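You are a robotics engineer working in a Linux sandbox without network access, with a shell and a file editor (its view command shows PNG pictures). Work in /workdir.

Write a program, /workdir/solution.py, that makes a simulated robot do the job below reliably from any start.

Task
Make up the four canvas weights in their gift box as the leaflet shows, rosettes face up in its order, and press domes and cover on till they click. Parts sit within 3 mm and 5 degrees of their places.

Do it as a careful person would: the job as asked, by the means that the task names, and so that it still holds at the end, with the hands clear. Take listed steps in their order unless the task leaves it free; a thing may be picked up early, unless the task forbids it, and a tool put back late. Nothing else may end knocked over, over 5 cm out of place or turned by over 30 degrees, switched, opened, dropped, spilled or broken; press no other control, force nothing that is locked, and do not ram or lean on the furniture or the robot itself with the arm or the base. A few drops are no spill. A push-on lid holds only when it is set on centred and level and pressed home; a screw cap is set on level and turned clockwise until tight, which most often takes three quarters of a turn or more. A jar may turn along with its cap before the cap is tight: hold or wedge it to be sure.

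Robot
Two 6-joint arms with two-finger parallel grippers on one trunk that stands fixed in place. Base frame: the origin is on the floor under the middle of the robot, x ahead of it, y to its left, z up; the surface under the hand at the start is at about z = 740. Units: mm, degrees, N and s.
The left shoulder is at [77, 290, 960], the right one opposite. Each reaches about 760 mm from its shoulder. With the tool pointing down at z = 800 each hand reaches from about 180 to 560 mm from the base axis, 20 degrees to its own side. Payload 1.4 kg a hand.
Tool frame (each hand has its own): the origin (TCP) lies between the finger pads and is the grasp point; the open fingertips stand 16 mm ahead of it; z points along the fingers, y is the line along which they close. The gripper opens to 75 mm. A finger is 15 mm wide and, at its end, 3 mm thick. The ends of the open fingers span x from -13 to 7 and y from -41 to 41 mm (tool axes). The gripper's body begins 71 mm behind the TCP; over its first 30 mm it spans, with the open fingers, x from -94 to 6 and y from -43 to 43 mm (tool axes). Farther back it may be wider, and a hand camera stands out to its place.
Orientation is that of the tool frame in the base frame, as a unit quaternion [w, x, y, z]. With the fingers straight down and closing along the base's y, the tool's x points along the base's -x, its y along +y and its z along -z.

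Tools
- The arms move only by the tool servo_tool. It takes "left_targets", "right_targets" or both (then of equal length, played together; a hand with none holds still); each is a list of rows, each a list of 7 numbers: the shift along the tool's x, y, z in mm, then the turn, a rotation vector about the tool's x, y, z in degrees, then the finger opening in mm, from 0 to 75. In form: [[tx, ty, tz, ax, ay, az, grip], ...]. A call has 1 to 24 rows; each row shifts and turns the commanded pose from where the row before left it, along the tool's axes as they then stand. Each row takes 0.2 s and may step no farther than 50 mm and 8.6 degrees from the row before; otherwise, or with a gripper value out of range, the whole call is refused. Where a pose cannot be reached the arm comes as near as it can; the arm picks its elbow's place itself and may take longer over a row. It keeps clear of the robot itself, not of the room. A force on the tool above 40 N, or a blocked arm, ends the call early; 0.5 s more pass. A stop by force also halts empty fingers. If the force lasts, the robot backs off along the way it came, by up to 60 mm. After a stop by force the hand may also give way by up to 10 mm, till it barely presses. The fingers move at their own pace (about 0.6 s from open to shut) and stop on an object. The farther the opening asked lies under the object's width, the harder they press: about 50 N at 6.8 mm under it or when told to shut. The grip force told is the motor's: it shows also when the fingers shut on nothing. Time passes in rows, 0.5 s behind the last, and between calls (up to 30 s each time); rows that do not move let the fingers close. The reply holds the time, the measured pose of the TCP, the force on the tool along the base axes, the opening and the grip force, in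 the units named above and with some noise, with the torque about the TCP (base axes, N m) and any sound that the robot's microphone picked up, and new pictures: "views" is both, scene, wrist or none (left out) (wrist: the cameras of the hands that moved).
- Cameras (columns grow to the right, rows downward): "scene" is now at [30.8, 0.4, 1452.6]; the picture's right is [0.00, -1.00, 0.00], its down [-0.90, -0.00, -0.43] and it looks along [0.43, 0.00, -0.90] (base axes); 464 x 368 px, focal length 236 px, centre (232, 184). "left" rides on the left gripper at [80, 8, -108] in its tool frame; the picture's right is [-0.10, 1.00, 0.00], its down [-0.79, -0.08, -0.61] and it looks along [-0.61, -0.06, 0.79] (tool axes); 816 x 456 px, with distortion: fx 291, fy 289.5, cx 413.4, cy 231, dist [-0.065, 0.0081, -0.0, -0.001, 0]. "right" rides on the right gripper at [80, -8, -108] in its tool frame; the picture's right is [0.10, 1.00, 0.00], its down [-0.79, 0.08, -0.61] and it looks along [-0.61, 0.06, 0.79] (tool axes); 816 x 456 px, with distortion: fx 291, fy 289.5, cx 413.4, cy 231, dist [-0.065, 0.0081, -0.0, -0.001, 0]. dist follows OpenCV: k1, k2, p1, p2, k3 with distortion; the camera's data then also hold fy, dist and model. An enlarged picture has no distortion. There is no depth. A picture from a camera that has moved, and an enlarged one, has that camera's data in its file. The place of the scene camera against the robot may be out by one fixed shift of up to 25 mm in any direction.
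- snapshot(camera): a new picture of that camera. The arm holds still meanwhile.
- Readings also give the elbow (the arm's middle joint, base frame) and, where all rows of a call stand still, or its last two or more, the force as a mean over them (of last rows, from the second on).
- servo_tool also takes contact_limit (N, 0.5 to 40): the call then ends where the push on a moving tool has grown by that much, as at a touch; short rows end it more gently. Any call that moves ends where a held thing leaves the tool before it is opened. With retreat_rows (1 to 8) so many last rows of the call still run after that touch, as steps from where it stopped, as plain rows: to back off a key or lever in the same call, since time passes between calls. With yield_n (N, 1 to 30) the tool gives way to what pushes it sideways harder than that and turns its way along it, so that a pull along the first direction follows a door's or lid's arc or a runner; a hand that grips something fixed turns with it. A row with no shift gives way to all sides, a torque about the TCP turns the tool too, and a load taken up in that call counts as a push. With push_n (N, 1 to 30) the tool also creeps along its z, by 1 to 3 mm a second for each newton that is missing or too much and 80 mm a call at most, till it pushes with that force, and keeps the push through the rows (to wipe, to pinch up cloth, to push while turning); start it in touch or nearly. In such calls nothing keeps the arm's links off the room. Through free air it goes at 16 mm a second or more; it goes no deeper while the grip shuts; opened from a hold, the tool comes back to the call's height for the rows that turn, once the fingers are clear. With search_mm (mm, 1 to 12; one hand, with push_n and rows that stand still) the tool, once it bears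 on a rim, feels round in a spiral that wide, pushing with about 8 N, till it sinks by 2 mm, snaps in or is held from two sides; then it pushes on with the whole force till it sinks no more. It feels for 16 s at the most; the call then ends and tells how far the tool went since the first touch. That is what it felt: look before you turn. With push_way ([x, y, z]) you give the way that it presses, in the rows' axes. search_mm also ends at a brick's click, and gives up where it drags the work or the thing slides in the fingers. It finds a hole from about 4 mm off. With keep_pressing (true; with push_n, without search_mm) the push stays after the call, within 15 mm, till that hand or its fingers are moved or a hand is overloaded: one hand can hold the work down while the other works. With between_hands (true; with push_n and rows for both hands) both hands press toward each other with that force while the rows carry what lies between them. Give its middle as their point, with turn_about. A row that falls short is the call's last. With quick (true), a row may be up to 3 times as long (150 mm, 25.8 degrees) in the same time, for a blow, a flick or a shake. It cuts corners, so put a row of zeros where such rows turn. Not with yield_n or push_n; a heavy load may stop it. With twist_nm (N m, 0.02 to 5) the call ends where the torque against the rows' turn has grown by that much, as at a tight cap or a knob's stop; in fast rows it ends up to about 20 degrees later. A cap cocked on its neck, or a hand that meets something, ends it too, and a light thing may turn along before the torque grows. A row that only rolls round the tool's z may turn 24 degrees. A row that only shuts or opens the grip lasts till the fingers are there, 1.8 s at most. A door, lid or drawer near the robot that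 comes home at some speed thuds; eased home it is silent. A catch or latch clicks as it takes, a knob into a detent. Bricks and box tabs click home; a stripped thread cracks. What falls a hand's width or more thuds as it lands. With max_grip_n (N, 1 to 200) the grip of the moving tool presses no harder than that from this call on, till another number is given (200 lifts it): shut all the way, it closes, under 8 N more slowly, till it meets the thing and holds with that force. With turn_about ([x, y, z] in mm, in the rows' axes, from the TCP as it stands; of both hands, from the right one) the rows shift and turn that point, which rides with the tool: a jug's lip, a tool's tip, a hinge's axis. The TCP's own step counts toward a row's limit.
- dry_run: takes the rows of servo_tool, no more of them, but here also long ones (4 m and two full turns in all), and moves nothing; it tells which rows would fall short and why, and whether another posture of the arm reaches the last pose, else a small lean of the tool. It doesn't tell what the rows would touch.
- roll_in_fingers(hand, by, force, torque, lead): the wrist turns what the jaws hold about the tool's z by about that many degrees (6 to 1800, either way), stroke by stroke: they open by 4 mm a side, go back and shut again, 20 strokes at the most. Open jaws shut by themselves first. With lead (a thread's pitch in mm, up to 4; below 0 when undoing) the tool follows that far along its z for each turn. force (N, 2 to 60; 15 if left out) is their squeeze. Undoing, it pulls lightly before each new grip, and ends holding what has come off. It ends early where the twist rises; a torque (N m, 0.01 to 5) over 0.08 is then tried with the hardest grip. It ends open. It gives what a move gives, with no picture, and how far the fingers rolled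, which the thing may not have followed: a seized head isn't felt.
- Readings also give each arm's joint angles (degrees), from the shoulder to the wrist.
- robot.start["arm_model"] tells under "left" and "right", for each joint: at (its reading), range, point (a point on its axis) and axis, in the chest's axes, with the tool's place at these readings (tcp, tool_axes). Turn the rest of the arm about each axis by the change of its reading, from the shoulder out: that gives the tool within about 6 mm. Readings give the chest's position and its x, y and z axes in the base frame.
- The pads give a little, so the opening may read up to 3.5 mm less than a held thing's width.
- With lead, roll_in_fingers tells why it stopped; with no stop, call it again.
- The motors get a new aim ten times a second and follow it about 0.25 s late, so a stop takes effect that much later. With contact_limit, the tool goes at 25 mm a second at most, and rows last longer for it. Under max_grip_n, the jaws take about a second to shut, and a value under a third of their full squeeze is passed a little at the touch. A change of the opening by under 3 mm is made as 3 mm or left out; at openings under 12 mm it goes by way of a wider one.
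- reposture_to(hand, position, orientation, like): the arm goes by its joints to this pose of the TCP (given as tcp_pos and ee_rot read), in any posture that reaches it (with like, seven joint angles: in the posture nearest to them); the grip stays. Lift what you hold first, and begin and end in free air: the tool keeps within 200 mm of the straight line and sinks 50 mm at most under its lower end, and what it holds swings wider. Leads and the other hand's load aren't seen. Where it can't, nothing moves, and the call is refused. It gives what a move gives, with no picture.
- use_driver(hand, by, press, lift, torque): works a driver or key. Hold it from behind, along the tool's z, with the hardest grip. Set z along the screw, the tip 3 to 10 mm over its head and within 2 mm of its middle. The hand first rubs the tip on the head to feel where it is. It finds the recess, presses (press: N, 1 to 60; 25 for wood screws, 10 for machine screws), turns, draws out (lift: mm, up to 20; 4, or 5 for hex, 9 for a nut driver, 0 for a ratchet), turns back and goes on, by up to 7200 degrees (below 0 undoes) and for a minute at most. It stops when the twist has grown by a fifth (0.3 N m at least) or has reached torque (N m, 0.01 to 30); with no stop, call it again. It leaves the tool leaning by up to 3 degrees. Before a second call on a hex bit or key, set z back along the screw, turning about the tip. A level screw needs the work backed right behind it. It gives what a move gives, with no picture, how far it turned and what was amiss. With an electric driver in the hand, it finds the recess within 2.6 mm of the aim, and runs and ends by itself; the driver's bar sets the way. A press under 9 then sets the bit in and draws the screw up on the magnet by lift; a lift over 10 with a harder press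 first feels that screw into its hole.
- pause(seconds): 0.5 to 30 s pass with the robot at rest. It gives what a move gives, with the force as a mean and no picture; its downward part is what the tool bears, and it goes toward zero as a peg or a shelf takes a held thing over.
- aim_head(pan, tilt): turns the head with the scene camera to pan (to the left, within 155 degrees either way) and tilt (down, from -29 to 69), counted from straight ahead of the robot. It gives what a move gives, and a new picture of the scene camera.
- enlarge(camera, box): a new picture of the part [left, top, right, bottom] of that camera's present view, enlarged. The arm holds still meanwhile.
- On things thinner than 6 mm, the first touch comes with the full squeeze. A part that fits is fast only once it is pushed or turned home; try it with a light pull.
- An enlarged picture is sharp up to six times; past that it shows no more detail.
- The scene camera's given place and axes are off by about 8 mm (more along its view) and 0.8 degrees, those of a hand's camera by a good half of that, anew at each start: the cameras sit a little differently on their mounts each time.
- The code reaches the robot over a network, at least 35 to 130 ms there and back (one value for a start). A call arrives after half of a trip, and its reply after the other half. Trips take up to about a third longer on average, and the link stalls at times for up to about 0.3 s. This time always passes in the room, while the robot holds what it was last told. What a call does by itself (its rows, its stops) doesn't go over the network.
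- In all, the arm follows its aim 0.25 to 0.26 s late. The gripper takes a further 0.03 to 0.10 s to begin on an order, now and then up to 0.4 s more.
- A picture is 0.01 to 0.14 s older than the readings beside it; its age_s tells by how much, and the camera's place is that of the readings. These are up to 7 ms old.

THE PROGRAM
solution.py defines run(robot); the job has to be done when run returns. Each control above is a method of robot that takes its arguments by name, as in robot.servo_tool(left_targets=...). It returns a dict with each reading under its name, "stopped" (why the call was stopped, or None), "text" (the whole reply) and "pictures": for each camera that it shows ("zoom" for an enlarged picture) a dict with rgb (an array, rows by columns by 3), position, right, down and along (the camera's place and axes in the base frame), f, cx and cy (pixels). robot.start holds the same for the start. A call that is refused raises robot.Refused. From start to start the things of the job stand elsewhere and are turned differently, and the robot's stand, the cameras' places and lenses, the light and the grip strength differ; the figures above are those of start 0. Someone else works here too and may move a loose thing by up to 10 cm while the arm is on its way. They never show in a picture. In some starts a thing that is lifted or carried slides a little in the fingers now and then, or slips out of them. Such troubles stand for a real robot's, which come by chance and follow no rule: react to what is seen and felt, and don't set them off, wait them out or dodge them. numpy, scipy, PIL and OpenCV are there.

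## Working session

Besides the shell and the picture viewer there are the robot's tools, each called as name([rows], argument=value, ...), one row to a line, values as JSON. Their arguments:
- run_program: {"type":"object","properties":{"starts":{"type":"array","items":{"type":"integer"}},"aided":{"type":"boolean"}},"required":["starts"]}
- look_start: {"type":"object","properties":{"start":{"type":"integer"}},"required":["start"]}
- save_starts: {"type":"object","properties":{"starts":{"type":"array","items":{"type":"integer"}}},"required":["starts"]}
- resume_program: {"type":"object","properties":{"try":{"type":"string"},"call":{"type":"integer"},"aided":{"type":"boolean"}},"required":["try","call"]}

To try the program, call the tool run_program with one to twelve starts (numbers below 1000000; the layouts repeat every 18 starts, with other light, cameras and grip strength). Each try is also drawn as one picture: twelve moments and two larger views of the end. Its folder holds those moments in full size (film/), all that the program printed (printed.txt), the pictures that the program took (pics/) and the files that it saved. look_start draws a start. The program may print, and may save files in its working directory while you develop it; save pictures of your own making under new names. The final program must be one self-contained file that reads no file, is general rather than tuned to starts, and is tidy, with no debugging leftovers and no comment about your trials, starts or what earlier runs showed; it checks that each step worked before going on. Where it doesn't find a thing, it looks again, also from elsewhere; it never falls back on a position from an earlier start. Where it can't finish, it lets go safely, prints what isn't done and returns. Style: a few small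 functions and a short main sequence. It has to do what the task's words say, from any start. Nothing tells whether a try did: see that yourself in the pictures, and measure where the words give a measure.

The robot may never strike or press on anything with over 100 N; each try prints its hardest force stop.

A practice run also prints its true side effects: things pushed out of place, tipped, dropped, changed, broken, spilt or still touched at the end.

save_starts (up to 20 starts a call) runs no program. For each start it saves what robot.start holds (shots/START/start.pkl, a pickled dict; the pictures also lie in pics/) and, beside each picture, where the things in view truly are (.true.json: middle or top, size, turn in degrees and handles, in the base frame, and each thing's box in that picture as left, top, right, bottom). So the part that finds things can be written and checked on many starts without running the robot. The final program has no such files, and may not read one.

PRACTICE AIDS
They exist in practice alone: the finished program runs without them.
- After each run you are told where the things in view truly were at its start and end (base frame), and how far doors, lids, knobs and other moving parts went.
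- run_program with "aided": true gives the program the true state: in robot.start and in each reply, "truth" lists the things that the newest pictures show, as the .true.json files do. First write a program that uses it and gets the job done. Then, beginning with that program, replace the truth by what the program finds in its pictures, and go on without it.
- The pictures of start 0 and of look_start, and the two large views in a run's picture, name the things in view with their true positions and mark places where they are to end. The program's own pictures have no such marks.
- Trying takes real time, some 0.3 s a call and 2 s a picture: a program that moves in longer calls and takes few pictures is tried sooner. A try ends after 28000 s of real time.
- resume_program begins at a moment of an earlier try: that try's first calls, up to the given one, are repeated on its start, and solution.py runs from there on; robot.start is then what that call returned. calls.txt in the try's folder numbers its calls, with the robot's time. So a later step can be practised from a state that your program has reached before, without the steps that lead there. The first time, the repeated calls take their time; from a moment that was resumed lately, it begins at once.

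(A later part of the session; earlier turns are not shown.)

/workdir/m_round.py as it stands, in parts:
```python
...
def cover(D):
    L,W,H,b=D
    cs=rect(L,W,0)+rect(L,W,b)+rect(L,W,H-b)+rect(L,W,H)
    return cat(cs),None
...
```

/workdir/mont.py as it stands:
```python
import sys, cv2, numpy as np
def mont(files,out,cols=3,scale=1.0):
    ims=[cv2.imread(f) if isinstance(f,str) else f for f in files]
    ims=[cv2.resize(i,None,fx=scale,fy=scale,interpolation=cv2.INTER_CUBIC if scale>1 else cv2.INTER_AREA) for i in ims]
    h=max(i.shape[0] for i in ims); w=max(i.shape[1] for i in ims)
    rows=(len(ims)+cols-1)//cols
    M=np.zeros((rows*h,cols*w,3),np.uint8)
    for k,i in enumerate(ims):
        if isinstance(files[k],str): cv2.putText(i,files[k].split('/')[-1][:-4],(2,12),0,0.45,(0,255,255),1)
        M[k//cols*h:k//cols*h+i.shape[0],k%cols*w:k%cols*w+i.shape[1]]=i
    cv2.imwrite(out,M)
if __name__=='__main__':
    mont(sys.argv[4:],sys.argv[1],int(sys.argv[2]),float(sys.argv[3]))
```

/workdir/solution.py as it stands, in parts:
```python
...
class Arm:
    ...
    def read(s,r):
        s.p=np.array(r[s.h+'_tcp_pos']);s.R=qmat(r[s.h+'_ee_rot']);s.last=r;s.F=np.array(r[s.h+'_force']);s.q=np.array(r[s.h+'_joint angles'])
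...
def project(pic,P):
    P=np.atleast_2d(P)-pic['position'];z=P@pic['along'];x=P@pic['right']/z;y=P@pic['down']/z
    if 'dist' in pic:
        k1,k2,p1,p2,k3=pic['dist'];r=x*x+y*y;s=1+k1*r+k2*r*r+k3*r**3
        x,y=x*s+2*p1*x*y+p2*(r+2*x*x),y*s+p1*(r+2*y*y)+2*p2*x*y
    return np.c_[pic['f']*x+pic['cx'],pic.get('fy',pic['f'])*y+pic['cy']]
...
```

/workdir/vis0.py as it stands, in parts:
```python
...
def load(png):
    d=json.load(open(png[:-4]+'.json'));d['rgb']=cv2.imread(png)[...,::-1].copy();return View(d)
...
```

View /workdir/tmp/a.png

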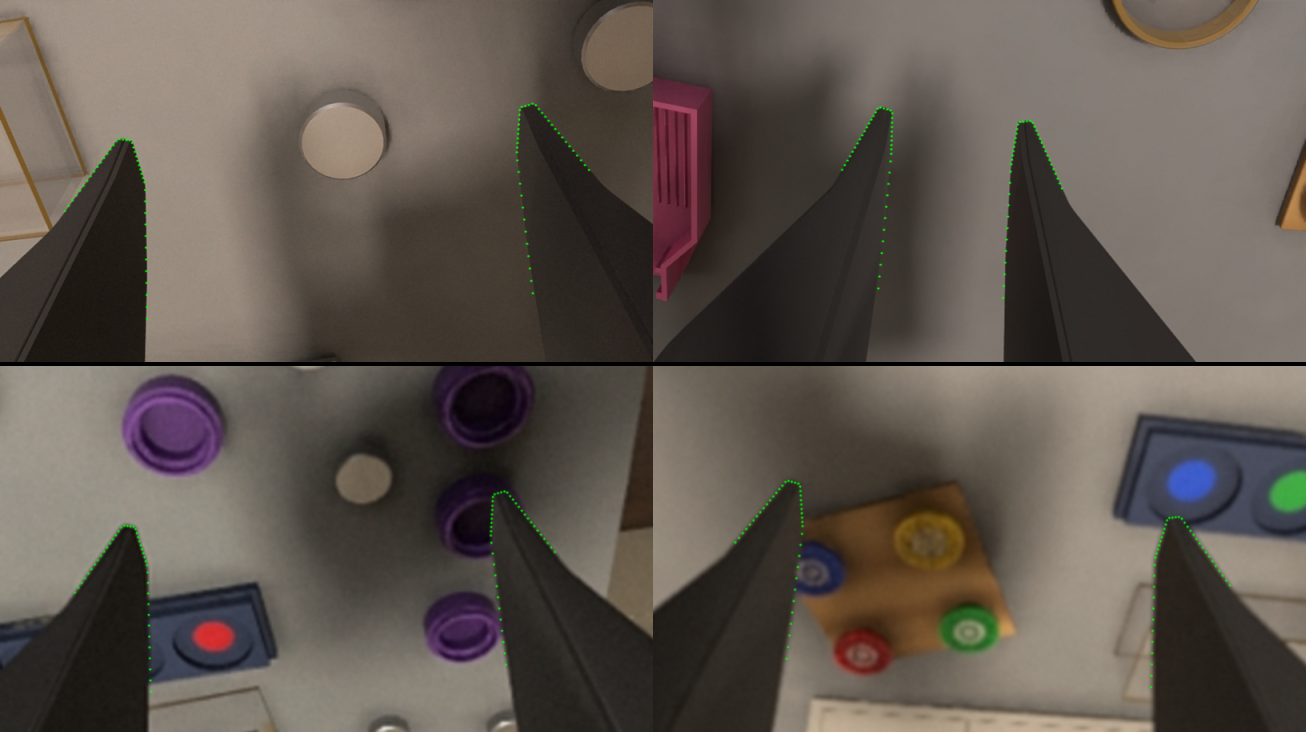

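```bash
cd /workdir
mkdir -p src && cat > src/a_geometry.py <<'EOF'
"""Makes up four canvas weights in their gift box: shells, slugs, rosette discs, domes, cover.

The head camera finds the parts. The hand cameras calibrate the arms on the box and measure each
part before it is gripped, in the fingers and in its place. Units: mm, degrees, N.
"""
from itertools import product

import cv2
import numpy as np
from numpy.linalg import inv, norm
from scipy.ndimage import gaussian_filter1d
from scipy.optimize import least_squares
from scipy.spatial.transform import Rotation

TABLE = 740.0
UP = np.array([0.0, 0.0, 1.0])


class Trouble(Exception):
    """A step did not work."""


# ---------------------------------------------------------------- poses

def pose(shift=(0, 0, 0), turn=(0, 0, 0)):
    """The 4 x 4 matrix of a shift and a rotation vector."""
    T = np.eye(4)
    T[:3, :3] = cv2.Rodrigues(np.radians(np.array(turn, float)))[0]
    T[:3, 3] = shift
    return T


def twist(T):
    """Shift and rotation vector of a pose, as six numbers."""
    return np.r_[T[:3, 3], Rotation.from_matrix(T[:3, :3]).as_rotvec(degrees=True)]


def apply(T, points):
    return np.asarray(points, float) @ T[:3, :3].T + T[:3, 3]


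def heading(azimuth):
    return np.array([np.cos(np.radians(azimuth)), np.sin(np.radians(azimuth)), 0.0])


def azimuth_of(vector):
    return np.degrees(np.arctan2(vector[1], vector[0]))


def lean_of(T):
    return np.degrees(np.arccos(np.clip(T[2, 2], -1, 1)))


def level(T, z=None):
    """The same pose without its lean."""
    return pose([T[0, 3], T[1, 3], T[2, 3] if z is None else z], UP * azimuth_of(T[:3, 0]))


def hand_pose(tip, azimuth, tilt):
    """Fingertips at tip, the camera looking along azimuth, the fingers leaning that way by tilt."""
    return pose(tip, UP * azimuth) @ pose(turn=(0, 180 - tilt, 0))


def between(A, B, share):
    step = twist(inv(A) @ B) * share
    return A @ pose(step[:3], step[3:])


def grid(*spans):
    """All combinations of offsets; a span is (reach, step)."""
    return np.array(list(product(*(np.arange(-reach, reach + step / 2, step) for reach, step in spans))))

EOF
cat > src/b_shapes.py <<'EOF'

# ---------------------------------------------------------------- shapes

def circle(radius, z, x=0.0):
    angle = np.arange(60) * np.pi / 30
    out = np.c_[np.cos(angle), np.sin(angle), 0 * angle]
    return np.c_[radius * out + [x, 0, z], np.cross(UP, out)]


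def path(corners, spacing=3.0):
    """Points and tangents along straight lines through the corners."""
    pieces = []
    for a, b in zip(np.array(corners[:-1], float), np.array(corners[1:], float)):
        count = int(np.ceil(norm(b - a) / spacing))
        share = (np.arange(count)[:, None] + 0.5) / count
        pieces.append(np.c_[a + share * (b - a), np.tile((b - a) / norm(b - a), (count, 1))])
    return np.vstack(pieces)


def rectangle(length, width, z):
    return path([(x * length / 2, y * width / 2, z) for x, y in ((-1, -1), (1, -1), (1, 1), (-1, 1), (-1, -1))])


class Shape:
    """The sharp edges of a thing and a test for points inside it. The origin is the middle of its foot."""

    def __init__(self, edges, inside=None):
        edges = np.vstack(edges)
        self.points, self.tangents = edges[:, :3], edges[:, 3:]
        self.inside = inside or (lambda X: np.zeros(X.shape[:-1], bool))


def turned(corners, rings):
    """A round thing from its corners (radius, z) and solid rings (inner, outer, foot, top)."""
    def inside(X):
        r, z = np.hypot(X[..., 0], X[..., 1]), X[..., 2]
        return np.any([(r >= a) & (r < b) & (z > foot) & (z < top) for a, b, foot, top in rings], axis=0)
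    return Shape([circle(*corner) for corner in corners], inside)


def inside_box(X):
    x, y, z = abs(X[..., 0]), abs(X[..., 1]), X[..., 2]
    pocket = (np.hypot(abs(x - 56) - 28, y) < 24.4) & (z > 10)
    return ((x < 118) & (y < 30) & (z < 8) | (x < 113.6) & (y < 27.2) & (z < 16)) & ~pocket


def finger_outline(opening):
    outline = np.array([(-24.2, 0, -21.5), (-5.2, 0, -0.3), (5.1, 0, 0), (5.4, 2.8, 0.5), (5.8, 6.8, -23.1)])
    return Shape([path((outline + [0, opening / 2, 0]) * [1, side, 1], 1.0) for side in (-1, 1)])


POCKETS = (-84, -28, 28, 84)
COLOURS = ("red", "yellow", "green", "blue")
BOX = Shape([rectangle(236, 60, 0), rectangle(236, 60, 8), rectangle(227.2, 54.4, 8), rectangle(227.2, 54.4, 16)]
            + [circle(r, z, x) for x in POCKETS for r, z in ((24.4, 16), (24.4, 10), (12, 10))], inside_box)
SHELL = turned([(24, 0), (24, 15), (21.2, 15), (21.2, 19.2), (20.4, 20), (18.9, 20), (18.9, 15), (16.5, 15)],
               [(0, 24, 0, 4), (15.5, 24, 4, 14), (16.5, 24, 14, 15), (18.9, 21.2, 15, 19.2), (18.9, 20.4, 19, 20)])
SLUG = turned([(14, 12), (15, 11), (15, 1)], [(0, 15, 1, 11), (0, 14, 0, 12)])
DISC = turned([(18.5, 0), (18.5, 4)], [(0, 18.5, 0, 4)])
DOME = turned([(24, 0), (24, 11.8), (21.6, 11.8), (21.6, 0)], [(21.6, 24, 0, 11.8)])

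EOF
cat > src/c_views.py <<'EOF'

# ---------------------------------------------------------------- pictures

def camera_pose(picture):
    T = pose(picture["position"])
    T[:3, :3] = Rotation.from_matrix(np.c_[picture["right"], picture["down"], picture["along"]]).as_matrix()
    return T


class View:
    """A picture with its camera's pose; free marks the pixels that the fingers do not hide."""

    def __init__(self, picture, correction=np.eye(4)):
        self.image = picture["rgb"].astype(np.float32)
        self.T = correction @ camera_pose(picture)
        self.focal = np.array([picture["f"], picture.get("fy", picture["f"])])
        self.centre = np.array([picture["cx"], picture["cy"]])
        self.barrel = picture.get("dist", (0, 0))[:2]
        self.size = np.array(self.image.shape[1::-1])
        self.free = np.ones(self.image.shape[:2], np.float32)

    def project(self, points):
        X = apply(inv(self.T), points)
        xy = X[..., :2] / np.maximum(X[..., 2:], 1)
        r2 = np.minimum((xy ** 2).sum(-1, keepdims=True), 4)
        return xy * (1 + self.barrel[0] * r2 + self.barrel[1] * r2 ** 2) * self.focal + self.centre

    def scale(self, point):
        """Pixels per millimetre at a point."""
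        return self.focal[0] / norm(point - self.T[:3, 3])

    def frame(self, points):
        """The box, within the picture, that holds these points."""
        pixels = self.project(points)
        low = np.clip(pixels.min(0), 0, self.size - 24)
        return [int(v) for v in np.r_[low, np.clip(pixels.max(0), low + 24, self.size)]]

    def edge_offsets(self, pixels, normals, reach):
        """How far along each normal the nearest clear edge lies, and how clear it is (0 to 1)."""
        steps = np.arange(-reach - 3, reach + 3.01, 0.5)
        lines = pixels[:, None] + steps[:, None] * normals[:, None]
        profile = sum(sample(self.image, lines + aside * normals[:, None, ::-1] * [-1, 1]) for aside in (-1.5, 0, 1.5)) / 3
        slope = 2 * norm(gaussian_filter1d(profile, 2, axis=1, order=1), axis=2) / (profile.mean((1, 2))[:, None] + 25)
        peak = (slope >= np.roll(slope, 1, 1)) & (slope > np.roll(slope, -1, 1)) & (abs(steps) <= reach) & (slope > 0.015)
        clear = peak * np.tanh(slope / 0.06)
        best = (clear * np.exp(-(steps / reach) ** 2)).argmax(1).clip(1, len(steps) - 2)
        a, b, c = (slope[np.arange(len(best)), best + k] for k in (-1, 0, 1))
        offsets = steps[best] + 0.25 * (a - c) / np.minimum(a - 2 * b + c, -1e-6)
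        return offsets.clip(-reach, reach), clear[np.arange(len(best)), best]


def sample(image, pixels):
    return cv2.remap(image, pixels.astype(np.float32), None, cv2.INTER_LINEAR, borderMode=cv2.BORDER_CONSTANT)


def edge_field(image, blur):
    """Each pixel's edge direction as a vector of twice its angle, of length 0 (flat) to 1 (clear edge)."""
    smooth = cv2.GaussianBlur(image, (0, 0), 0.8)
    light = 8 * (smooth.mean(2, keepdims=True) + 25)
    gx, gy = cv2.Sobel(smooth, -1, 1, 0) / light, cv2.Sobel(smooth, -1, 0, 1) / light
    field = np.dstack([(gx * gx - gy * gy).sum(2), (2 * gx * gy).sum(2)])
    field /= (gx * gx + gy * gy).sum(2, keepdims=True) + 0.04 ** 2
    return cv2.GaussianBlur(field, (0, 0), blur)


def doubled(normals):
    return np.stack([normals[..., 0] ** 2 - normals[..., 1] ** 2, 2 * normals[..., 0] * normals[..., 1]], -1)


def outline(view, shape, T, others=()):
    """The shape's edge points that the view shows, with their pixels and normals."""
    points = apply(T, shape.points)
    toward = view.T[:3, 3] - points
    steps = np.r_[0.3, np.arange(1, 20, 0.7), np.arange(20, 90, 1.5)]
    rays = points[:, None] + toward[:, None] / norm(toward, axis=1)[:, None, None] * steps[:, None]
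    pixels = view.project(points)
    shown = (sample(view.free, pixels[None])[0] > 0.99) & ((pixels > 5) & (pixels < view.size - 6)).all(1)
    for other, place in [(shape, T), *others]:
        shown &= ~other.inside(apply(inv(place), rays)).any(1)
    along = view.project(apply(T, shape.points + 0.1 * shape.tangents)) - pixels
    normals = along[:, ::-1] * [1, -1] / (norm(along, axis=1)[:, None] + 1e-9)
    return shape.points[shown], pixels[shown], normals[shown]


def align(view, shape, T, offsets, others=()):
    """Of the poses T @ offset, the one whose edges lie best on the picture's."""
    points, _, normals = outline(view, shape, T, others)
    if len(points) < 12:
        return T
    keep = slice(None, None, len(points) // 150 + 1)
    field = edge_field(view.image, 0.4 * view.scale(T[:3, 3])) * view.free[..., None]
    poses = np.array([T @ pose(offset[:3], offset[3:]) for offset in offsets])
    placed = points[keep] @ poses[:, :3, :3].transpose(0, 2, 1) + poses[:, None, :3, 3]
    return poses[(sample(field, view.project(placed)) * doubled(normals[keep])).sum((1, 2)).argmax()]


def fit(view, shape, T, spread, others=(), reaches=(1.5, 1, 0.7, 0.5), prior=None):
    """Refines T on the picture's edges; spread says how far it may lie from the prior.
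    Returns the pose and the share of the outline that the picture bears out."""
    prior = T if prior is None else prior
    support = 0.0
    for reach in reaches:
        points, pixels, normals = outline(view, shape, T, others)
        if len(points) < 12:
            return T, 0.0
        reach = max(2.0, reach * view.scale(T[:3, 3]))
        offsets, clear = view.edge_offsets(pixels, normals, reach)
        moved = [view.project(apply(T @ pose(step[:3], step[3:]), points)) for step in 0.01 * np.eye(6)]
        slopes = 100 * ((np.array(moved) - pixels) * normals).sum(2).T
        stiff, away, step = np.diag(1 / np.square(spread)), twist(inv(prior) @ T), np.zeros(6)
        for softness in (1, 0.5, 0.25, 0.2):
            weights = 0.5 * clear ** 2 / (1 + ((slopes @ step - offsets) / (softness * reach)) ** 2) ** 2
            step = np.linalg.solve(slopes.T * weights @ slopes + stiff, slopes.T * weights @ offsets - stiff @ away)
        T = T @ pose(step[:3], step[3:])
        support = np.mean((abs(slopes @ step - offsets) < 1.0) & (clear > 0))
    return T, support

EOF
cat > src/d_arm.py <<'EOF'

# ---------------------------------------------------------------- arms

JOINTS = [0, 1, 3, 4, 5, 6]
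TIP = pose((1, 0, 16))
SLACK = np.array([0.35, 0.75, 0.5, 0.3, 0.45, 0.45])
FINGER_PARTS = ([(-6, 0, 1), (6, 0, 1), (6, 3.5, 1), (-32, 0, -29), (8, 0, -29), (8, 8.5, -29)],
                [(-32, 0, -29), (8, 0, -29), (8, 8.5, -29), (-75, 0, -80), (15, 0, -80), (15, 45, -80)])


class Arm:
    """One arm. Poses are those of the fingertips, corrected for the errors of the joint readings."""

    def __init__(self, robot, side):
        self.robot, self.side, self.sign = robot, side, 1 if side == "left" else -1
        model, chest = robot.start["arm_model"][side], pose(robot.start["chest position"])
        chest[:3, :3] = np.transpose(robot.start["chest axes"])
        self.zero, self.limits = np.array(model["at"])[JOINTS], np.array(model["range"])[JOINTS]
        self.pivots = apply(chest, model["point"])[JOINTS]
        self.axes = np.array([axis / norm(axis) for axis in np.array(model["axis"])[JOINTS] @ chest[:3, :3].T])
        self.tool = chest @ pose(model["tcp"], Rotation.from_matrix(np.transpose(model["tool_axes"])).as_rotvec(degrees=True))
        self.offsets, self.stand, self.mount = np.zeros(6), np.eye(4), np.eye(4)
        self.take(robot.start)
        self.command, self.opening = self.read, self.width
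        self.lens = robot.start["pictures"][side]
        self.lens_to_tool = inv(self.read)

    def take(self, reply):
        """Keeps the readings of a reply."""
        self.reply = reply
        self.read = pose(reply[self.side + "_tcp_pos"],
                         Rotation.from_quat(np.roll(reply[self.side + "_ee_rot"], -1)).as_rotvec(degrees=True))
        self.q = self.solve(self.read, np.array(reply[self.side + "_joint angles"])[JOINTS])[0]
        self.width, self.force = reply[self.side + "_grip_width"], np.array(reply[self.side + "_force"])

    def chain(self, q):
        """The tool's pose at these joint angles, with the joints' pivots and axes."""
        T, pivots, axes = np.eye(4), [], []
        for pivot, axis, angle in zip(self.pivots, self.axes, q - self.zero):
            pivots.append(apply(T, pivot))
            axes.append(T[:3, :3] @ axis)
            step = pose(turn=axis * angle)
            step[:3, 3] = pivot - step[:3, :3] @ pivot
            T = T @ step
        return T @ self.tool, np.array(pivots), np.array(axes)

    def solve(self, goal, q):
        """The joint angles, from q on, that bring the tool nearest to goal, and by how much they miss it."""
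        for _ in range(30):
            T, pivots, axes = self.chain(q)
            miss = np.r_[goal[:3, 3] - T[:3, 3], 200 * np.radians(twist(goal @ inv(T))[3:])]
            if norm(miss) < 0.02:
                break
            slopes = np.c_[np.cross(axes, T[:3, 3] - pivots), 200 * axes]
            step = np.degrees(slopes @ np.linalg.solve(slopes.T @ slopes + 25 * np.eye(6), miss))
            q = np.clip(q + step / max(1, abs(step).max() / 25), *self.limits.T)
        return q, norm(miss)

    def joints_for(self, goal, q=None):
        q, miss = self.solve(inv(self.stand) @ goal @ inv(TIP), (self.q if q is None else q) + self.offsets)
        return q - self.offsets, miss

    def tip_at(self, q):
        return self.stand @ self.chain(q + self.offsets)[0] @ TIP

    @property
    def tip(self):
        return self.tip_at(self.q)

    # ---- moving

    def play(self, postures, **options):
        """Commands the joints through these postures. Returns why the arm stopped early, or None."""
        rows = []
        for q in postures:
            goal = self.chain(q)[0]
            step = twist(inv(self.command) @ goal)
            count = int(max(norm(step[:3]) / 45, norm(step[3:]) / 8)) + 1
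            for left in range(count, 0, -1):
                following = between(self.command, goal, 1 / left)
                rows.append([*map(float, twist(inv(self.command) @ following)), float(self.opening)])
                self.command = following
        for first in range(0, len(rows), 24):
            self.take(self.robot.servo_tool(**{self.side + "_targets": rows[first:first + 24]}, **options))
            reason = self.reply["stopped"] or next((key for key in self.reply if "out of reach" in key), None)
            if reason:
                self.command = self.read
                return reason
        return None

    def glide(self, *goals, step=30, **options):
        """Moves along straight lines through the goals, leading each joint by the slack of its friction."""
        q, here, postures = self.q, self.tip, []
        lead = np.clip(self.solve(self.command, q)[0] - q, -SLACK, SLACK)
        for goal in goals:
            way = twist(inv(here) @ goal)
            count = int(max(norm(way[:3]) / step, norm(way[3:]) / 7)) + 1
            for k in range(1, count + 1):
                following = self.joints_for(between(here, goal, k / count), q)[0]
                lead = np.clip(lead + (following - q) * SLACK / 0.06, -SLACK, SLACK)
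                q = following
                postures.append(q + lead)
            here = goal
        return self.play(postures, **options)

    def settle(self, goal, within=(1.0, 1.0), tries=5):
        """Goes to goal and corrects until the tips lie within so much of it (sideways, in height)."""
        for _ in range(tries):
            if self.glide(goal):
                return False
            miss = self.tip[:3, 3] - goal[:3, 3]
            if norm(miss[:2]) < within[0] and abs(miss[2]) < within[1]:
                return True
        return False

    def grip(self, opening, force=200):
        self.opening = opening
        self.take(self.robot.servo_tool(**{self.side + "_targets": [[0.0] * 6 + [float(opening)]]}, max_grip_n=force))

    # ---- seeing

    def correction(self, read, q):
        """From where a camera of this hand is said to be to where it is."""
        return self.tip_at(q) @ self.mount @ inv(read @ TIP)

    def look(self, points=None):
        """A picture of the hand's camera, enlarged on these points."""
        correction = self.correction(self.read, self.q)
        if points is None:
            picture = self.robot.snapshot(camera=self.side)["pictures"][self.side]
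        else:
            box = View(self.lens, correction @ self.read @ self.lens_to_tool).frame(points)
            picture = self.robot.enlarge(camera=self.side, box=box)["pictures"]["zoom"]
        view = View(picture, correction)
        view.picture = picture
        for part, side in product(FINGER_PARTS, (-1, 1)):
            pixels = view.project(apply(self.tip, (np.array(part) + [0, self.width / 2, 0]) * [1, side, 1]))
            cv2.fillConvexPoly(view.free, cv2.convexHull(pixels.clip(-9000, 9000).astype(np.int32)), 0)
        return view


def around(point, radius, below=0, above=20):
    """The corners of a block round a point."""
    return np.array(point) + list(product((-radius, radius), (-radius, radius), (-below, above)))

EOF
cat > build.sh <<'EOF'
#!/bin/bash
cd /workdir; cat src/*.py "$@" > solution.py; python3 -c "import ast;ast.parse(open('/workdir/solution.py').read())"
EOF
chmod +x build.sh; python3 - <<'EOF'
import pickle
L=pickle.load(open('/workdir/runs/011_start15/log.pkl','rb'))
print(L[0][2]['arm_model']['left'])
print([k for k in L[5][2]])
print(L[0][2]['pictures']['left'])
EOF
python3 m_cal2.py runs/008_start15 runs/008_start10 | grep -v "^       "
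```

```text
{'at': [39.12, 6.85, 0.0, 88.21, 84.59, 89.36, 38.89], 'range': [[-148.0, 173.0], [-88.0, 118.0], [0.0, 0.0], [2.0, 175.0], [-88.0, 88.0], [2.0, 178.0], [-118.0, 118.0]], 'point': [[60.0, 300.0, -40.9], [75.5, 287.4, 0.0], [75.5, 287.4, 0.0], [99.9, 267.5, 262.1], [293.4, 110.2, 300.2], [324.4, 85.0, 226.5], [293.7, 109.5, 190.9]], 'axis': [[0.0, 0.0, -1.0], [0.631, 0.7758, 0.0], [0.0, 0.0, 0.0], [0.631, 0.7758, 0.0], [0.631, 0.7758, 0.0], [0.7758, -0.631, 0.006], [0.0024, 0.0125, 0.9999]], 'slides': [False, False, False, False, False, False, False], 'tcp': [249.3, 108.0, 60.1], 'tool_axes': [[-1.0, 0.0042, 0.0023], [0.0041, 0.9999, -0.0125], [-0.0024, -0.0125, -0.9999]]}
['stopped', 'text', 'time', 'left_tcp_pos', 'left_ee_rot', 'left_force', 'left_torque', 'left_grip_width', 'left_gripper_force', 'left_joint angles', 'left_elbow', 'right_tcp_pos', 'right_ee_rot', 'right_force', 'right_torque', 'right_grip_width', 'right_gripper_force', 'right_joint angles', 'right_elbow', 'chest position', 'chest axes', 'head pan, tilt', 'truth', 'pictures']
{'position': array([ 169.6,  117.1, 1127.8]), 'right': array([ 0.1006,  0.9948, -0.0124]), 'down': array([ 0.7891, -0.0721,  0.61  ]), 'along': array([ 0.606 , -0.0713, -0.7923]), 'f': 291.0, 'cx': 413.4, 'cy': 231.0, 'fy': 289.5, 'dist': array([-0.065 ,  0.0081, -0.    , -0.001 ,  0.    ]), 'model': 'radial', 'age_s': 0.053, 'rgb': None}
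runs/008_start15 left 48 fk err [0.59 0.68 0.61 0.12 0.12 0.16]
   [] tcp [0.81 1.08 1.09] rot [0.19 0.26 0.14]
   ['back'] tcp [0.7  0.83 1.05] rot [0.16 0.23 0.1 ]
   ['back', 'flex'] tcp [0.63 0.76 1.  ] rot [0.16 0.21 0.1 ]
   ['back', 'flex', 'z', 'tilt'] tcp [0.61 0.64 0.53] rot [0.1  0.21 0.11]
   ['back', 'flex', 'gain'] tcp [0.61 0.7  0.97] rot [0.16 0.21 0.11]
   ['back', 'flex', 'gain', 'z', 'tilt', 'len'] tcp [0.54 0.63 0.49] rot [0.1  0.18 0.1 ]
runs/008_start15 right 46 fk err [0.66 0.46 0.69 0.13 0.14 0.14]
   [] tcp [0.94 0.93 1.28] rot [0.19 0.15 0.16]
   ['back'] tcp [0.78 0.64 1.13] rot [0.19 0.15 0.11]
   ['back', 'flex'] tcp [0.73 0.48 0.91] rot [0.16 0.1  0.11]
   ['back', 'flex', 'z', 'tilt'] tcp [0.65 0.44 0.44] rot [0.06 0.08 0.1 ]
   ['back', 'flex', 'gain'] tcp [0.74 0.51 0.84] rot [0.15 0.09 0.11]
   ['back', 'flex', 'gain', 'z', 'tilt', 'len'] tcp [0.62 0.44 0.43] rot [0.06 0.08 0.1 ]
runs/008_start10 left 48 fk err [0.54 0.62 0.67 0.13 0.15 0.14]
   [] tcp [1.28 1.71 1.07] rot [0.18 0.18 0.18]
   ['back'] tcp [0.94 1.42 0.96] rot [0.17 0.16 0.16]
   ['back', 'flex'] tcp [0.77 1.25 0.97] rot [0.12 0.19 0.16]
   ['back', 'flex', 'z', 'tilt'] tcp [0.68 1.11 0.9 ] rot [0.12 0.16 0.17]
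   ['back', 'flex', 'gain'] tcp [0.53 1.03 0.9 ] rot [0.12 0.16 0.21]
   ['back', 'flex', 'gain', 'z', 'tilt', 'len'] tcp [0.44 0.85 0.67] rot [0.13 0.14 0.14]
runs/008_start10 right 41 fk err [0.65 0.68 0.67 0.14 0.11 0.15]
   [] tcp [0.85 0.98 0.84] rot [0.19 0.16 0.17]
   ['back'] tcp [0.66 0.67 0.82] rot [0.19 0.15 0.11]
   ['back', 'flex'] tcp [0.63 0.58 0.64] rot [0.15 0.15 0.11]
   ['back', 'flex', 'z', 'tilt'] tcp [0.6  0.49 0.37] rot [0.08 0.14 0.11]
   ['back', 'flex', 'gain'] tcp [0.6  0.55 0.64] rot [0.15 0.14 0.11]
   ['back', 'flex', 'gain', 'z', 'tilt', 'len'] tcp [0.55 0.49 0.37] rot [0.08 0.13 0.11]
```

```bash
cd /workdir && python3 - <<'EOF'
s=open('src/d_arm.py').read()
s=s.replace('''    def settle(self''','''    def travel(self, goal, height):
        """Rises to height, swings over by the joints and comes down to goal."""
        ends = [T.copy() for T in (self.tip, goal)]
        for T in ends:
            T[2, 3] = max(T[2, 3], height)
        first = self.joints_for(ends[0])[0]
        last = self.joints_for(ends[1], self.guess(ends[1]))[0]
        way = [self.tip_at(q) for q in np.linspace(first, last, int(abs(last - first).max() / 6) + 2)]
        for T in way:
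            T[2, 3] = max(T[2, 3], height)
        return self.glide(*way, goal, step=40)

    def guess(self, goal):
        """A posture with the elbow up from which to solve for goal."""
        bearing = azimuth_of(goal[:3, 3] - self.pivots[0])
        roll = (azimuth_of(-goal[:3, 0]) - bearing + 180) % 360 - 180
        return np.clip([-bearing, 35, 75, 65, 90, roll], *self.limits.T)

    def settle(self''')
s=s.replace('''    # ---- seeing
''','''    def park(self):
        goal = hand_pose((100, 560 * self.sign, 965), 80 * self.sign, 0)
        if norm(self.tip[:3, 3] - goal[:3, 3]) > 30:
            self.travel(goal, 900)

    # ---- seeing
''')
s=s.replace('''

def around(''','''
    def find_fingers(self):
        """Learns from the fingertips in its picture how the camera sits on the hand."""
        view = self.look(apply(self.tip, list(product((-14, 14), (-55, 55), (-25, 12)))))
        view.free[:] = 1
        fingers = finger_outline(self.width)
        seen = align(view, fingers, self.tip, np.pad(grid((10, 1), (8, 1), (12, 1)), ((0, 0), (0, 3))))
        seen, support = fit(view, fingers, seen, (5, 5, 5, 0.3, 0.3, 0.5))
        if support > 0.6:
            self.mount = inv(seen) @ self.tip @ self.mount
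        return support > 0.6

    def calibrate(self, sights, box, box_spread):
        """Fits joint offsets and stand so that all sights (joints, box as seen from the tips) show one level box."""
        def misses(x):
            self.offsets, self.stand = x[:6], pose(x[6:9], [*x[9:11], 0])
            found = box @ pose([*x[11:13], 0], UP * x[13])
            seen = [twist(inv(found) @ self.tip_at(q) @ T) / (1, 1, 1, 0.4, 0.25, 0.2) for q, T in sights]
            return np.r_[np.ravel(seen), x / (0.7, 0.7, 0.7, 4, 4, 4, 8, 8, 8, 0.7, 0.7, box_spread, box_spread, 5)]
        result = least_squares(misses, np.zeros(14), loss="soft_l1", f_scale=2)
        misses(result.x)
        return box @ pose([*result.x[11:13], 0], UP * result.x[13])


def around(''')
open('src/d_arm.py','w').write(s)
EOF
cat > xdev.py <<'EOF'

import pickle
np.set_printoptions(precision=1,suppress=True,linewidth=200)
NSAVE=[0]
def show(view,items,name,others=()):
    im=cv2.cvtColor(view.image.clip(0,255).astype(np.uint8),cv2.COLOR_RGB2BGR)
    for k,(shape,T) in enumerate(items):
        _,u,_=outline(view,shape,T,[o for j,o in enumerate(items) if j!=k]+list(others))
        for q in u: cv2.circle(im,(int(q[0]*16),int(q[1]*16)),10,[(0,255,0),(0,255,255),(255,255,0)][k%3],-1,cv2.LINE_AA,4)
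    NSAVE[0]+=1;cv2.imwrite('v%03d_%s.jpg'%(NSAVE[0],name),im)
def dots_init(view,box):
    hsv=cv2.cvtColor(view.image.astype(np.uint8),cv2.COLOR_RGB2HSV);C=np.array([(x,0,10.) for x in POCKETS]);u=view.project(apply(box,C));ks=[];us=[]
    for k,(lo,hi) in enumerate(((170,186),(17,32),(45,80),(105,120))):
        h=hsv[...,0].astype(int);m=((((h>=lo)&(h<=hi))|((h+180<=hi)))&(hsv[...,1]>140)&(hsv[...,2]>45)).astype(np.uint8)
        m=cv2.morphologyEx(m,cv2.MORPH_OPEN,np.ones((5,5)))
        n,lab,st,cen=cv2.connectedComponentsWithStats(m)
        c=[q for q,s in zip(cen[1:],st[1:]) if s[4]>60 and norm(q-u[k])<view.focal[0]*.2]
        if c: ks.append(k);us.append(min(c,key=lambda q:norm(q-u[k])))
    if len(ks)<2: return None
    x=least_squares(lambda x:np.r_[(view.project(apply(box@pose(x[:3],x[3:]),C[ks]))-us).ravel()/3,x/[15,15,15,2.5,2.5,2.5]],np.zeros(6),loss='soft_l1').x
    return box@pose(x[:3],x[3:])
def calib(arm,box,spread):
    sights=[];b=azimuth_of(box[:3,3]-arm.pivots[0]);fing=False
    for az,tilt,rng in ((0,10,250),(50,0,250),(25,25,230),(-25,25,230),(-50,0,250),(0,-10,220)):
        T=hand_pose((0,0,0),b+az,tilt);cam=T@inv(TIP)@arm.lens_to_tool@camera_pose(arm.lens)
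        T[:3,3]=box[:3,3]-heading(b+az)*(-35)-cam[:3,2]*rng-cam[:3,3];T[2,3]=max(T[2,3],TABLE+75)
        if arm.joints_for(T,arm.guess(T))[1]>0.5: print('noreach',az,tilt);continue
        s=arm.travel(T,TABLE+75)
        if s: print('stop',s)
        if not fing: fing=arm.find_fingers();print('mount',fing,twist(arm.mount))
        v=arm.look(apply(box,list(product((-150,150),(-60,60),(0,16)))));B=dots_init(v,box) if not sights else box
        if sights: B=align(v,BOX,box,np.pad(grid((12,1.5),(12,1.5),(9,1.5)),((0,0),(0,3))))
        B,sup=fit(v,BOX,B,(20,20,20,4,4,4),reaches=(4,3,2,1.5,1,.7,.5));show(v,[(BOX,B)],'cal')
        if sup>.5: sights.append((arm.q,inv(arm.tip)@B));box=arm.calibrate(sights,box,spread)
        else: print('bad cal',sup)
    print(arm.side,'offsets',arm.offsets,'stand',twist(arm.stand),'res',np.abs([twist(inv(box)@arm.tip_at(q)@T) for q,T in sights]).max(0).round(2).tolist())
    return box
def truth(r,name): return [t for t in r['truth'] if name in t['name']]
def flat3(g): return np.pad(g,((0,0),(0,3)))
def pick(arm,shape,T,az,tilt,z,opening,force,name):
    goal=hand_pose(T[:3,3]+UP*(z+35),az,tilt);arm.opening=opening;s=arm.travel(goal,TABLE+65)
    if s: print('stop',s)
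    v=arm.look(around(T[:3,3],45));T=align(v,shape,T,flat3(grid((12,1),(12,1),(4,1))));T,sup=fit(v,shape,T,(3,3,3,.3,.3,.01));show(v,[(shape,T)],name)
    goal=hand_pose(T[:3,3]+UP*z,az,tilt);ok=arm.settle(goal,(1.5,.7),8)
    v=arm.look(around(T[:3,3],36));T2,sup2=fit(v,shape,T,(3,3,3,.3,.3,.01));show(v,[(shape,T2)],name)
    arm.grip(0,force);held=inv(arm.tip)@T2;held[1,3]=0
    print('pick',name,T[:3,3],round(sup,2),T2[:3,3]-T[:3,3],round(sup2,2),'tip-part',arm.tip[:3,3]-T2[:3,3],ok,'w',arm.width,arm.reply[arm.side+'_gripper_force'])
    arm.glide(pose(UP*45)@goal)
    return held
def inhand(arm,v,shape,held):
    T=arm.tip@held;g=grid((3,1),(0,1),(4,1),(0,1),(6,2),(0,1))
    A=inv(held);offs=[twist(A@pose(o[:3],o[3:])@held) for o in g]
    T=align(v,shape,T,offs);T,sup=fit(v,shape,T,(2,2,2,3,3,3))
    return T,sup
EOF
cat > exp9.py <<'EOF'
def run(robot):
    L,R=Arm(robot,'left'),Arm(robot,'right');R.park()
    t=truth(robot.start,'box')[0];box=pose([*t['centre'][:2],TABLE],UP*t['yaw'])
    box=calib(L,box,.3);a=L;placed=[]
    shells=[pose([x,y,TABLE]) for x,y in ((232,191),(214,365),(220,272),(304,383))]
    for k,(S,method) in enumerate(zip(shells,('search','tilt','drop1','drop2'))):
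        held=pick(a,SHELL,S,azimuth_of(S[:3,3]-a.pivots[0]),0,8,70,20,'shell')
        az=azimuth_of(box[:3,0])+90;target=box@pose((POCKETS[k],0,10))
        a.travel(hand_pose(target[:3,3]+UP*40,az,0),TABLE+65)
        def see(tag):
            v=a.look(around(target[:3,3],60,10,40));T,sup=inhand(a,v,SHELL,held)
            B,sb=fit(v,BOX,box,(3,3,3,.4,.4,1),[(SHELL,T)]+placed,(3,2,1.5,1,.7,.5));show(v,[(SHELL,T),(BOX,B)],tag,placed)
            rel=twist(inv(B@pose((POCKETS[k],0,10)))@T);print(' ',tag,'rel',rel[:3],'lean',round(lean_of(inv(B)@T),1),round(sup,2),round(sb,2),'held',(inv(a.tip)@T)[:3,3],'F',a.force,a.reply['stopped'])
            return inv(a.tip)@T,B
        held,box=see('hover');target=box@pose((POCKETS[k],0,10))
        def goal(off,tilt=0):
            part=pose(target[:3,3]+off,UP*az)@pose(turn=(0,tilt,0));h=level(hand_pose((0,0,0),az,0)@held);
            return part@inv(pose(turn=UP*-az)@pose(turn=UP*-azimuth_of(h[:3,0]))@pose(turn=UP*az)@np.eye(4)) if False else part@pose(turn=UP*(azimuth_of(h[:3,0])-az))@inv(held)
        if method=='search':
            a.settle(goal(np.array([1.5,1,9])));held,box=see('low')
            a.take(robot.servo_tool(left_targets=[[0,0,0,0,0,0,0]]*2,push_n=8,search_mm=4));print(a.reply['text'][:60],{q:v for q,v in a.reply.items() if 'left' not in q and 'right' not in q and q not in('text','truth','pictures','chest axes')});a.command=a.read;held,box=see('after')
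        elif method=='tilt':
            d=heading(az)
            a.settle(goal(-4*d+UP*16,10));held,box=see('low');target=box@pose((POCKETS[k],0,10))
            a.settle(goal(-4*d+UP*7,10));held,box=see('in')
            a.glide(goal(2*d+UP*7,10));held,box=see('drag')
            a.glide(goal(2*d+UP*4,4),goal(2*d+UP*1,0));held,box=see('level')
        else:
            a.settle(goal(np.array([1.0*int(method[-1]),0,8])),(.5,1),10);held,box=see('low')
            a.glide(goal(np.array([1.0*int(method[-1]),0,0])));held,box=see('down')
        a.grip(58);held,box=see('open');a.glide(pose(UP*45)@a.tip);placed.append((SHELL,box@pose((POCKETS[k],0,10))))
EOF
./build.sh xdev.py exp9.py
```

```text
(no output)
```

run_program(starts=[16], aided=true)

```text
start 16: the program crashed; ended at 0 s after 1 calls; force stops 0; side effects: none; picture: runs/013_start16/film.png
truly, at the start (base frame, mm): gift box base middle [361.0, 135.0, 748.0], turned -86.0 degrees; weight shell middle [232.0, 191.0, 750.0], turned 22.0 degrees; steel slug middle [404.0, 323.0, 746.0], turned -16.0 degrees; rosette disc middle [475.0, -149.0, 757.0], turned -86.0 degrees; weight shell middle [214.0, 365.0, 750.0], turned 12.0 degrees; steel slug middle [468.0, 296.0, 746.0], turned -89.0 degrees; rosette disc middle [401.0, -84.0, 757.0], turned -86.0 degrees; weight shell middle [220.0, 272.0, 750.0], turned -22.0 degrees; steel slug middle [446.0, 390.0, 746.0], turned 165.0 degrees; rosette disc middle [470.0, -79.0, 757.0], turned -86.0 degrees; weight shell middle [304.0, 383.0, 750.0], turned 67.0 degrees; steel slug middle [569.0, 394.0, 746.0], turned 134.0 degrees; rosette disc middle [405.0, -154.0, 757.0], turned -86.0 degrees; gold-rimmed dome middle [241.0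, 43.0, 749.0], turned 137.0 degrees; gold-rimmed dome middle [223.0, -67.0, 749.0], turned -24.0 degrees; gold-rimmed dome middle [307.0, -95.0, 749.0], turned -69.0 degrees
truly, at the end (base frame, mm): gift box base middle [361.0, 135.0, 748.0], turned -86.0 degrees; weight shell middle [232.0, 191.0, 750.0], turned 22.0 degrees; steel slug middle [404.0, 323.0, 746.0], turned -16.0 degrees; rosette disc middle [475.0, -149.0, 757.0], turned -86.0 degrees; weight shell middle [214.0, 365.0, 750.0], turned 12.0 degrees; steel slug middle [468.0, 296.0, 746.0], turned -89.0 degrees; rosette disc middle [401.0, -84.0, 757.0], turned -86.0 degrees; weight shell middle [220.0, 272.0, 750.0], turned -22.0 degrees; steel slug middle [446.0, 390.0, 746.0], turned 165.0 degrees; rosette disc middle [470.0, -79.0, 757.0], turned -86.0 degrees; weight shell middle [304.0, 383.0, 750.0], turned 67.0 degrees; steel slug middle [569.0, 394.0, 746.0], turned 134.0 degrees; rosette disc middle [405.0, -154.0, 757.0], turned -86.0 degrees; gold-rimmed dome middle [241.0, 43.0, 749.0], turned 137.0 degrees; gold-rimmed dome middle [223.0, -67.0, 749.0], turned -24.0 degrees; gold-rimmed dome middle [307.0, -95.0, 749.0], turned -69.0 degrees
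Traceback (most recent call last):
  File "solution.py", line 496, in run
    L,R=Arm(robot,'left'),Arm(robot,'right');R.park()
                                             ~~~~~~^^
  File "solution.py", line 391, in park
    self.travel(goal, 900)
    ~~~~~~~~~~~^^^^^^^^^^^
  File "solution.py", line 366, in travel
    return self.glide(*way, goal, step=40)
           ~~~~~~~~~~^^^^^^^^^^^^^^^^^^^^^
  File "solution.py", line 354, in glide
    return self.play(postures, **options)
           ~~~~~~~~~^^^^^^^^^^^^^^^^^^^^^
  File "solution.py", line 334, in play
    self.take(self.robot.servo_tool(**{self.side + "_targets": rows[first:first + 24]}, **options))
              ~~~~~~~~~~~~~~~~~~~~~^^^^^^^^^^^^^^^^^^^^^^^^^^^^^^^^^^^^^^^^^^^^^^^^^^^^^^^^^^^^^^^
Refused: 75.1 is not a number from 0 to 75
```

```bash
cd /workdir && sed -i 's/self.command, self.opening = self.read, self.width/self.command, self.opening = self.read, 75/' src/d_arm.py && python3 - <<'EOF'
s=open('exp9.py').read()
a=s.index("            part=pose(target");b=s.index("        if method=='search'")
s=s[:a]+"            return pose(target[:3,3]+off,UP*az)@pose(turn=(0,tilt,0))@inv(facing(held))\n"+s[b:]
open('exp9.py','w').write(s)
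open('xdev.py','a').write('''def facing(held):
    return held@pose(turn=UP*(azimuth_of(held[1,:3])-90))
''')
EOF
./build.sh xdev.py exp9.py
```

```text
(no output)
```

run_program(starts=[16], aided=true)

```text
start 16: the program ran to its end; ended at 136 s after 120 calls; force stops 0; side effects: none; picture: runs/014_start16/film.png
truly, at the start (base frame, mm): gift box base middle [361.0, 135.0, 748.0], turned -86.0 degrees; weight shell middle [232.0, 191.0, 750.0], turned 22.0 degrees; steel slug middle [404.0, 323.0, 746.0], turned -16.0 degrees; rosette disc middle [475.0, -149.0, 757.0], turned -86.0 degrees; weight shell middle [214.0, 365.0, 750.0], turned 12.0 degrees; steel slug middle [468.0, 296.0, 746.0], turned -89.0 degrees; rosette disc middle [401.0, -84.0, 757.0], turned -86.0 degrees; weight shell middle [220.0, 272.0, 750.0], turned -22.0 degrees; steel slug middle [446.0, 390.0, 746.0], turned 165.0 degrees; rosette disc middle [470.0, -79.0, 757.0], turned -86.0 degrees; weight shell middle [304.0, 383.0, 750.0], turned 67.0 degrees; steel slug middle [569.0, 394.0, 746.0], turned 134.0 degrees; rosette disc middle [405.0, -154.0, 757.0], turned -86.0 degrees; gold-rimmed dome middle [241.0, 43.0, 749.0], turned 137.0 degrees; gold-rimmed dome middle [223.0, -67.0, 749.0], turned -24.0 degrees; gold-rimmed dome middle [307.0, -95.0, 749.0], turned -69.0 degrees
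truly, at the end (base frame, mm): gift box base middle [377.0, 140.0, 748.0], turned -88.0 degrees; weight shell middle [374.0, 224.0, 760.0], turned 69.0 degrees; steel slug middle [404.0, 323.0, 746.0], turned -16.0 degrees; rosette disc middle [475.0, -149.0, 757.0], turned -86.0 degrees; weight shell middle [377.0, 168.0, 760.0], turned 1.0 degrees; steel slug middle [468.0, 296.0, 746.0], turned -89.0 degrees; rosette disc middle [401.0, -84.0, 757.0], turned -86.0 degrees; weight shell middle [367.0, 111.0, 766.0], turned -10.0 degrees; steel slug middle [446.0, 390.0, 746.0], turned 165.0 degrees; rosette disc middle [470.0, -79.0, 757.0], turned -86.0 degrees; weight shell middle [380.0, 56.0, 760.0], turned 50.0 degrees; rosette disc middle [405.0, -154.0, 757.0], turned -86.0 degrees; gold-rimmed dome middle [241.0, 43.0, 749.0], turned 137.0 degrees; gold-rimmed dome middle [223.0, -67.0, 749.0], turned -24.0 degrees; gold-rimmed dome middle [307.0, -95.0, 749.0], turned -69.0 degrees; gold-rimmed dome middle [407.0, -236.0, 749.0], turned -98.0 degrees
[-0.7 -1.2  1.2  0.3 -0.1 -0.1]
left offsets [-0.3 -0.4  0.7  3.7 -0.6 -2.6] stand [11.7  1.8 -0.1  0.2  0.6  0. ] res [1.6, 1.19, 1.01, 0.42, 0.25, 0.19]
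pick shell [230.1 191.4 740. ] 0.89 [-0.2  0.   1.3] 0.9 tip-part [ 0.5 -0.3  7.1] True w 46.7 16.0
  hover rel [ 1.6 -1.4 34. ] lean 0.7 0.84 0.95 held [-0.   0.1  7.1] F [-0.4 -0.1  0.6] None
  low rel [-0.1  1.8  8.8] lean 0.4 0.82 0.95 held [-0.4 -0.3  7.1] F [-0.8 -0.2 -0.2] None
time: 55.8
left_tcp_pos: [367.5, 216.8, 769.5]
left_ee_rot:  {'stopped': None, 'time': 55.8, 'chest position': [-0.3, -0.1, 960.1], 'head pan, tilt': [16.6, 64.8]}
  after rel [-0.5 11.2 -1.9] lean 0.4 0.68 0.17 held [-1.7 -0.2  6.6] F [-0.8 -0.7 10.9] None
  open rel [ 1.5 20.1 -6.6] lean 8.9 0.33 0.18 held [ 0.5  0.2 10.6] F [-0.6 -0.7 12.3] None
stop left hand out of reach, approached as far as the arm can
pick shell [209.1 369.  743.6] 0.44 [-0.4 -0.2  0.7] 0.46 tip-part [ 0.1 -1.6  6.1] False w 46.7 17.2
  hover rel [-213.6 -134.    35.6] lean 0.4 0.0 0.29 held [-0.6  0.   6.1] F [ 0.  -0.5 -0.4] None
  low rel [-3.8 -4.7 14.8] lean 7.8 0.87 0.17 held [-2.8  0.2  8.4] F [-1.1 -0.4 -0.6] None
  in rel [-3.1 -3.6  8.7] lean 9.7 0.86 0.17 held [-3.  -0.   8.7] F [0.7 0.4 2.6] None
  drag rel [-4.8  0.9 11.4] lean 9.6 0.84 0.15 held [-3.1  0.2  8.7] F [-2.7  0.9  1.1] None
  level rel [-3.2  2.9  6.8] lean 0.6 0.86 0.2 held [-2.9  0.2  8.6] F [2.4 0.1 0.9] None
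  open rel [-3.4  3.2  9. ] lean 1.4 0.42 0.17 held [-5.8 -0.4  4.8] F [ 1.3 -0.4 -0.4] None
stop left hand out of reach, approached as far as the arm can
pick shell [219.3 273.2 740.5] 0.92 [0.1 0.1 0.1] 0.48 tip-part [-2.6  0.3  6.5] True w 46.7 16.5
  hover rel [-167.7 -136.3   35.3] lean 0.8 0.0 0.5 held [-2.6  0.   6.5] F [ 0.5  0.2 -1.5] None
  low rel [ 0.5 -1.1 14.7] lean 0.2 0.87 0.18 held [-0.7 -0.3  5.7] F [ 0.2 -0.8  0.4] None
  down rel [1.8 1.1 8.4] lean 0.3 0.83 0.21 held [-0.9  0.3  5.9] F [-1.9  1.1  2.2] None
  open rel [1.5 0.9 8.7] lean 0.2 0.83 0.22 held [-0.6 -0.3  4.8] F [0.1 0.4 1. ] None
pick shell [303.5 384.2 740. ] 0.81 [-0.3  0.4  0.5] 0.86 tip-part [ 0.4 -1.3  9. ] False w 47.0 16.6
  hover rel [ 0.2  1.6 36.1] lean 1.3 0.89 0.23 held [ 0.3 -0.1  9.1] F [-0.3  1.7  1.2] None
  low rel [ 0.1  3.7 12. ] lean 0.5 0.87 0.18 held [0.3 0.  9. ] F [-0.7  0.6  0.4] None
  down rel [2.4 0.7 8.4] lean 0.6 0.84 0.28 held [0.4 0.1 9. ] F [-2.   0.7  0.3] None
  open rel [2.7 2.3 8.8] lean 3.0 0.36 0.37 held [-1.8 -0.2  7.5] F [-0.8  0.7  0.4] None
```

```bash
cd /workdir/runs/014_start16 && ls *.jpg | tr '\n' ' ' && python3 ../../mont.py ../../tmp/a.png 3 0.6 v008* v009* v010* v011* v012* v013* v017* v018* v019* ; grep -n "search" -A1 calls.txt | cut -c1-300
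```

```text
v001_cal.jpg v002_cal.jpg v003_cal.jpg v004_cal.jpg v005_cal.jpg v006_cal.jpg v007_shell.jpg v008_shell.jpg v009_hover.jpg v010_low.jpg v011_after.jpg v012_open.jpg v013_shell.jpg v014_shell.jpg v015_hover.jpg v016_low.jpg v017_in.jpg v018_drag.jpg v019_level.jpg v020_open.jpg v021_shell.jpg v022_shell.jpg v023_hover.jpg v024_low.jpg v025_down.jpg v026_open.jpg v027_shell.jpg v028_shell.jpg v029_hover.jpg v030_low.jpg v031_down.jpg v032_open.jpg 
```

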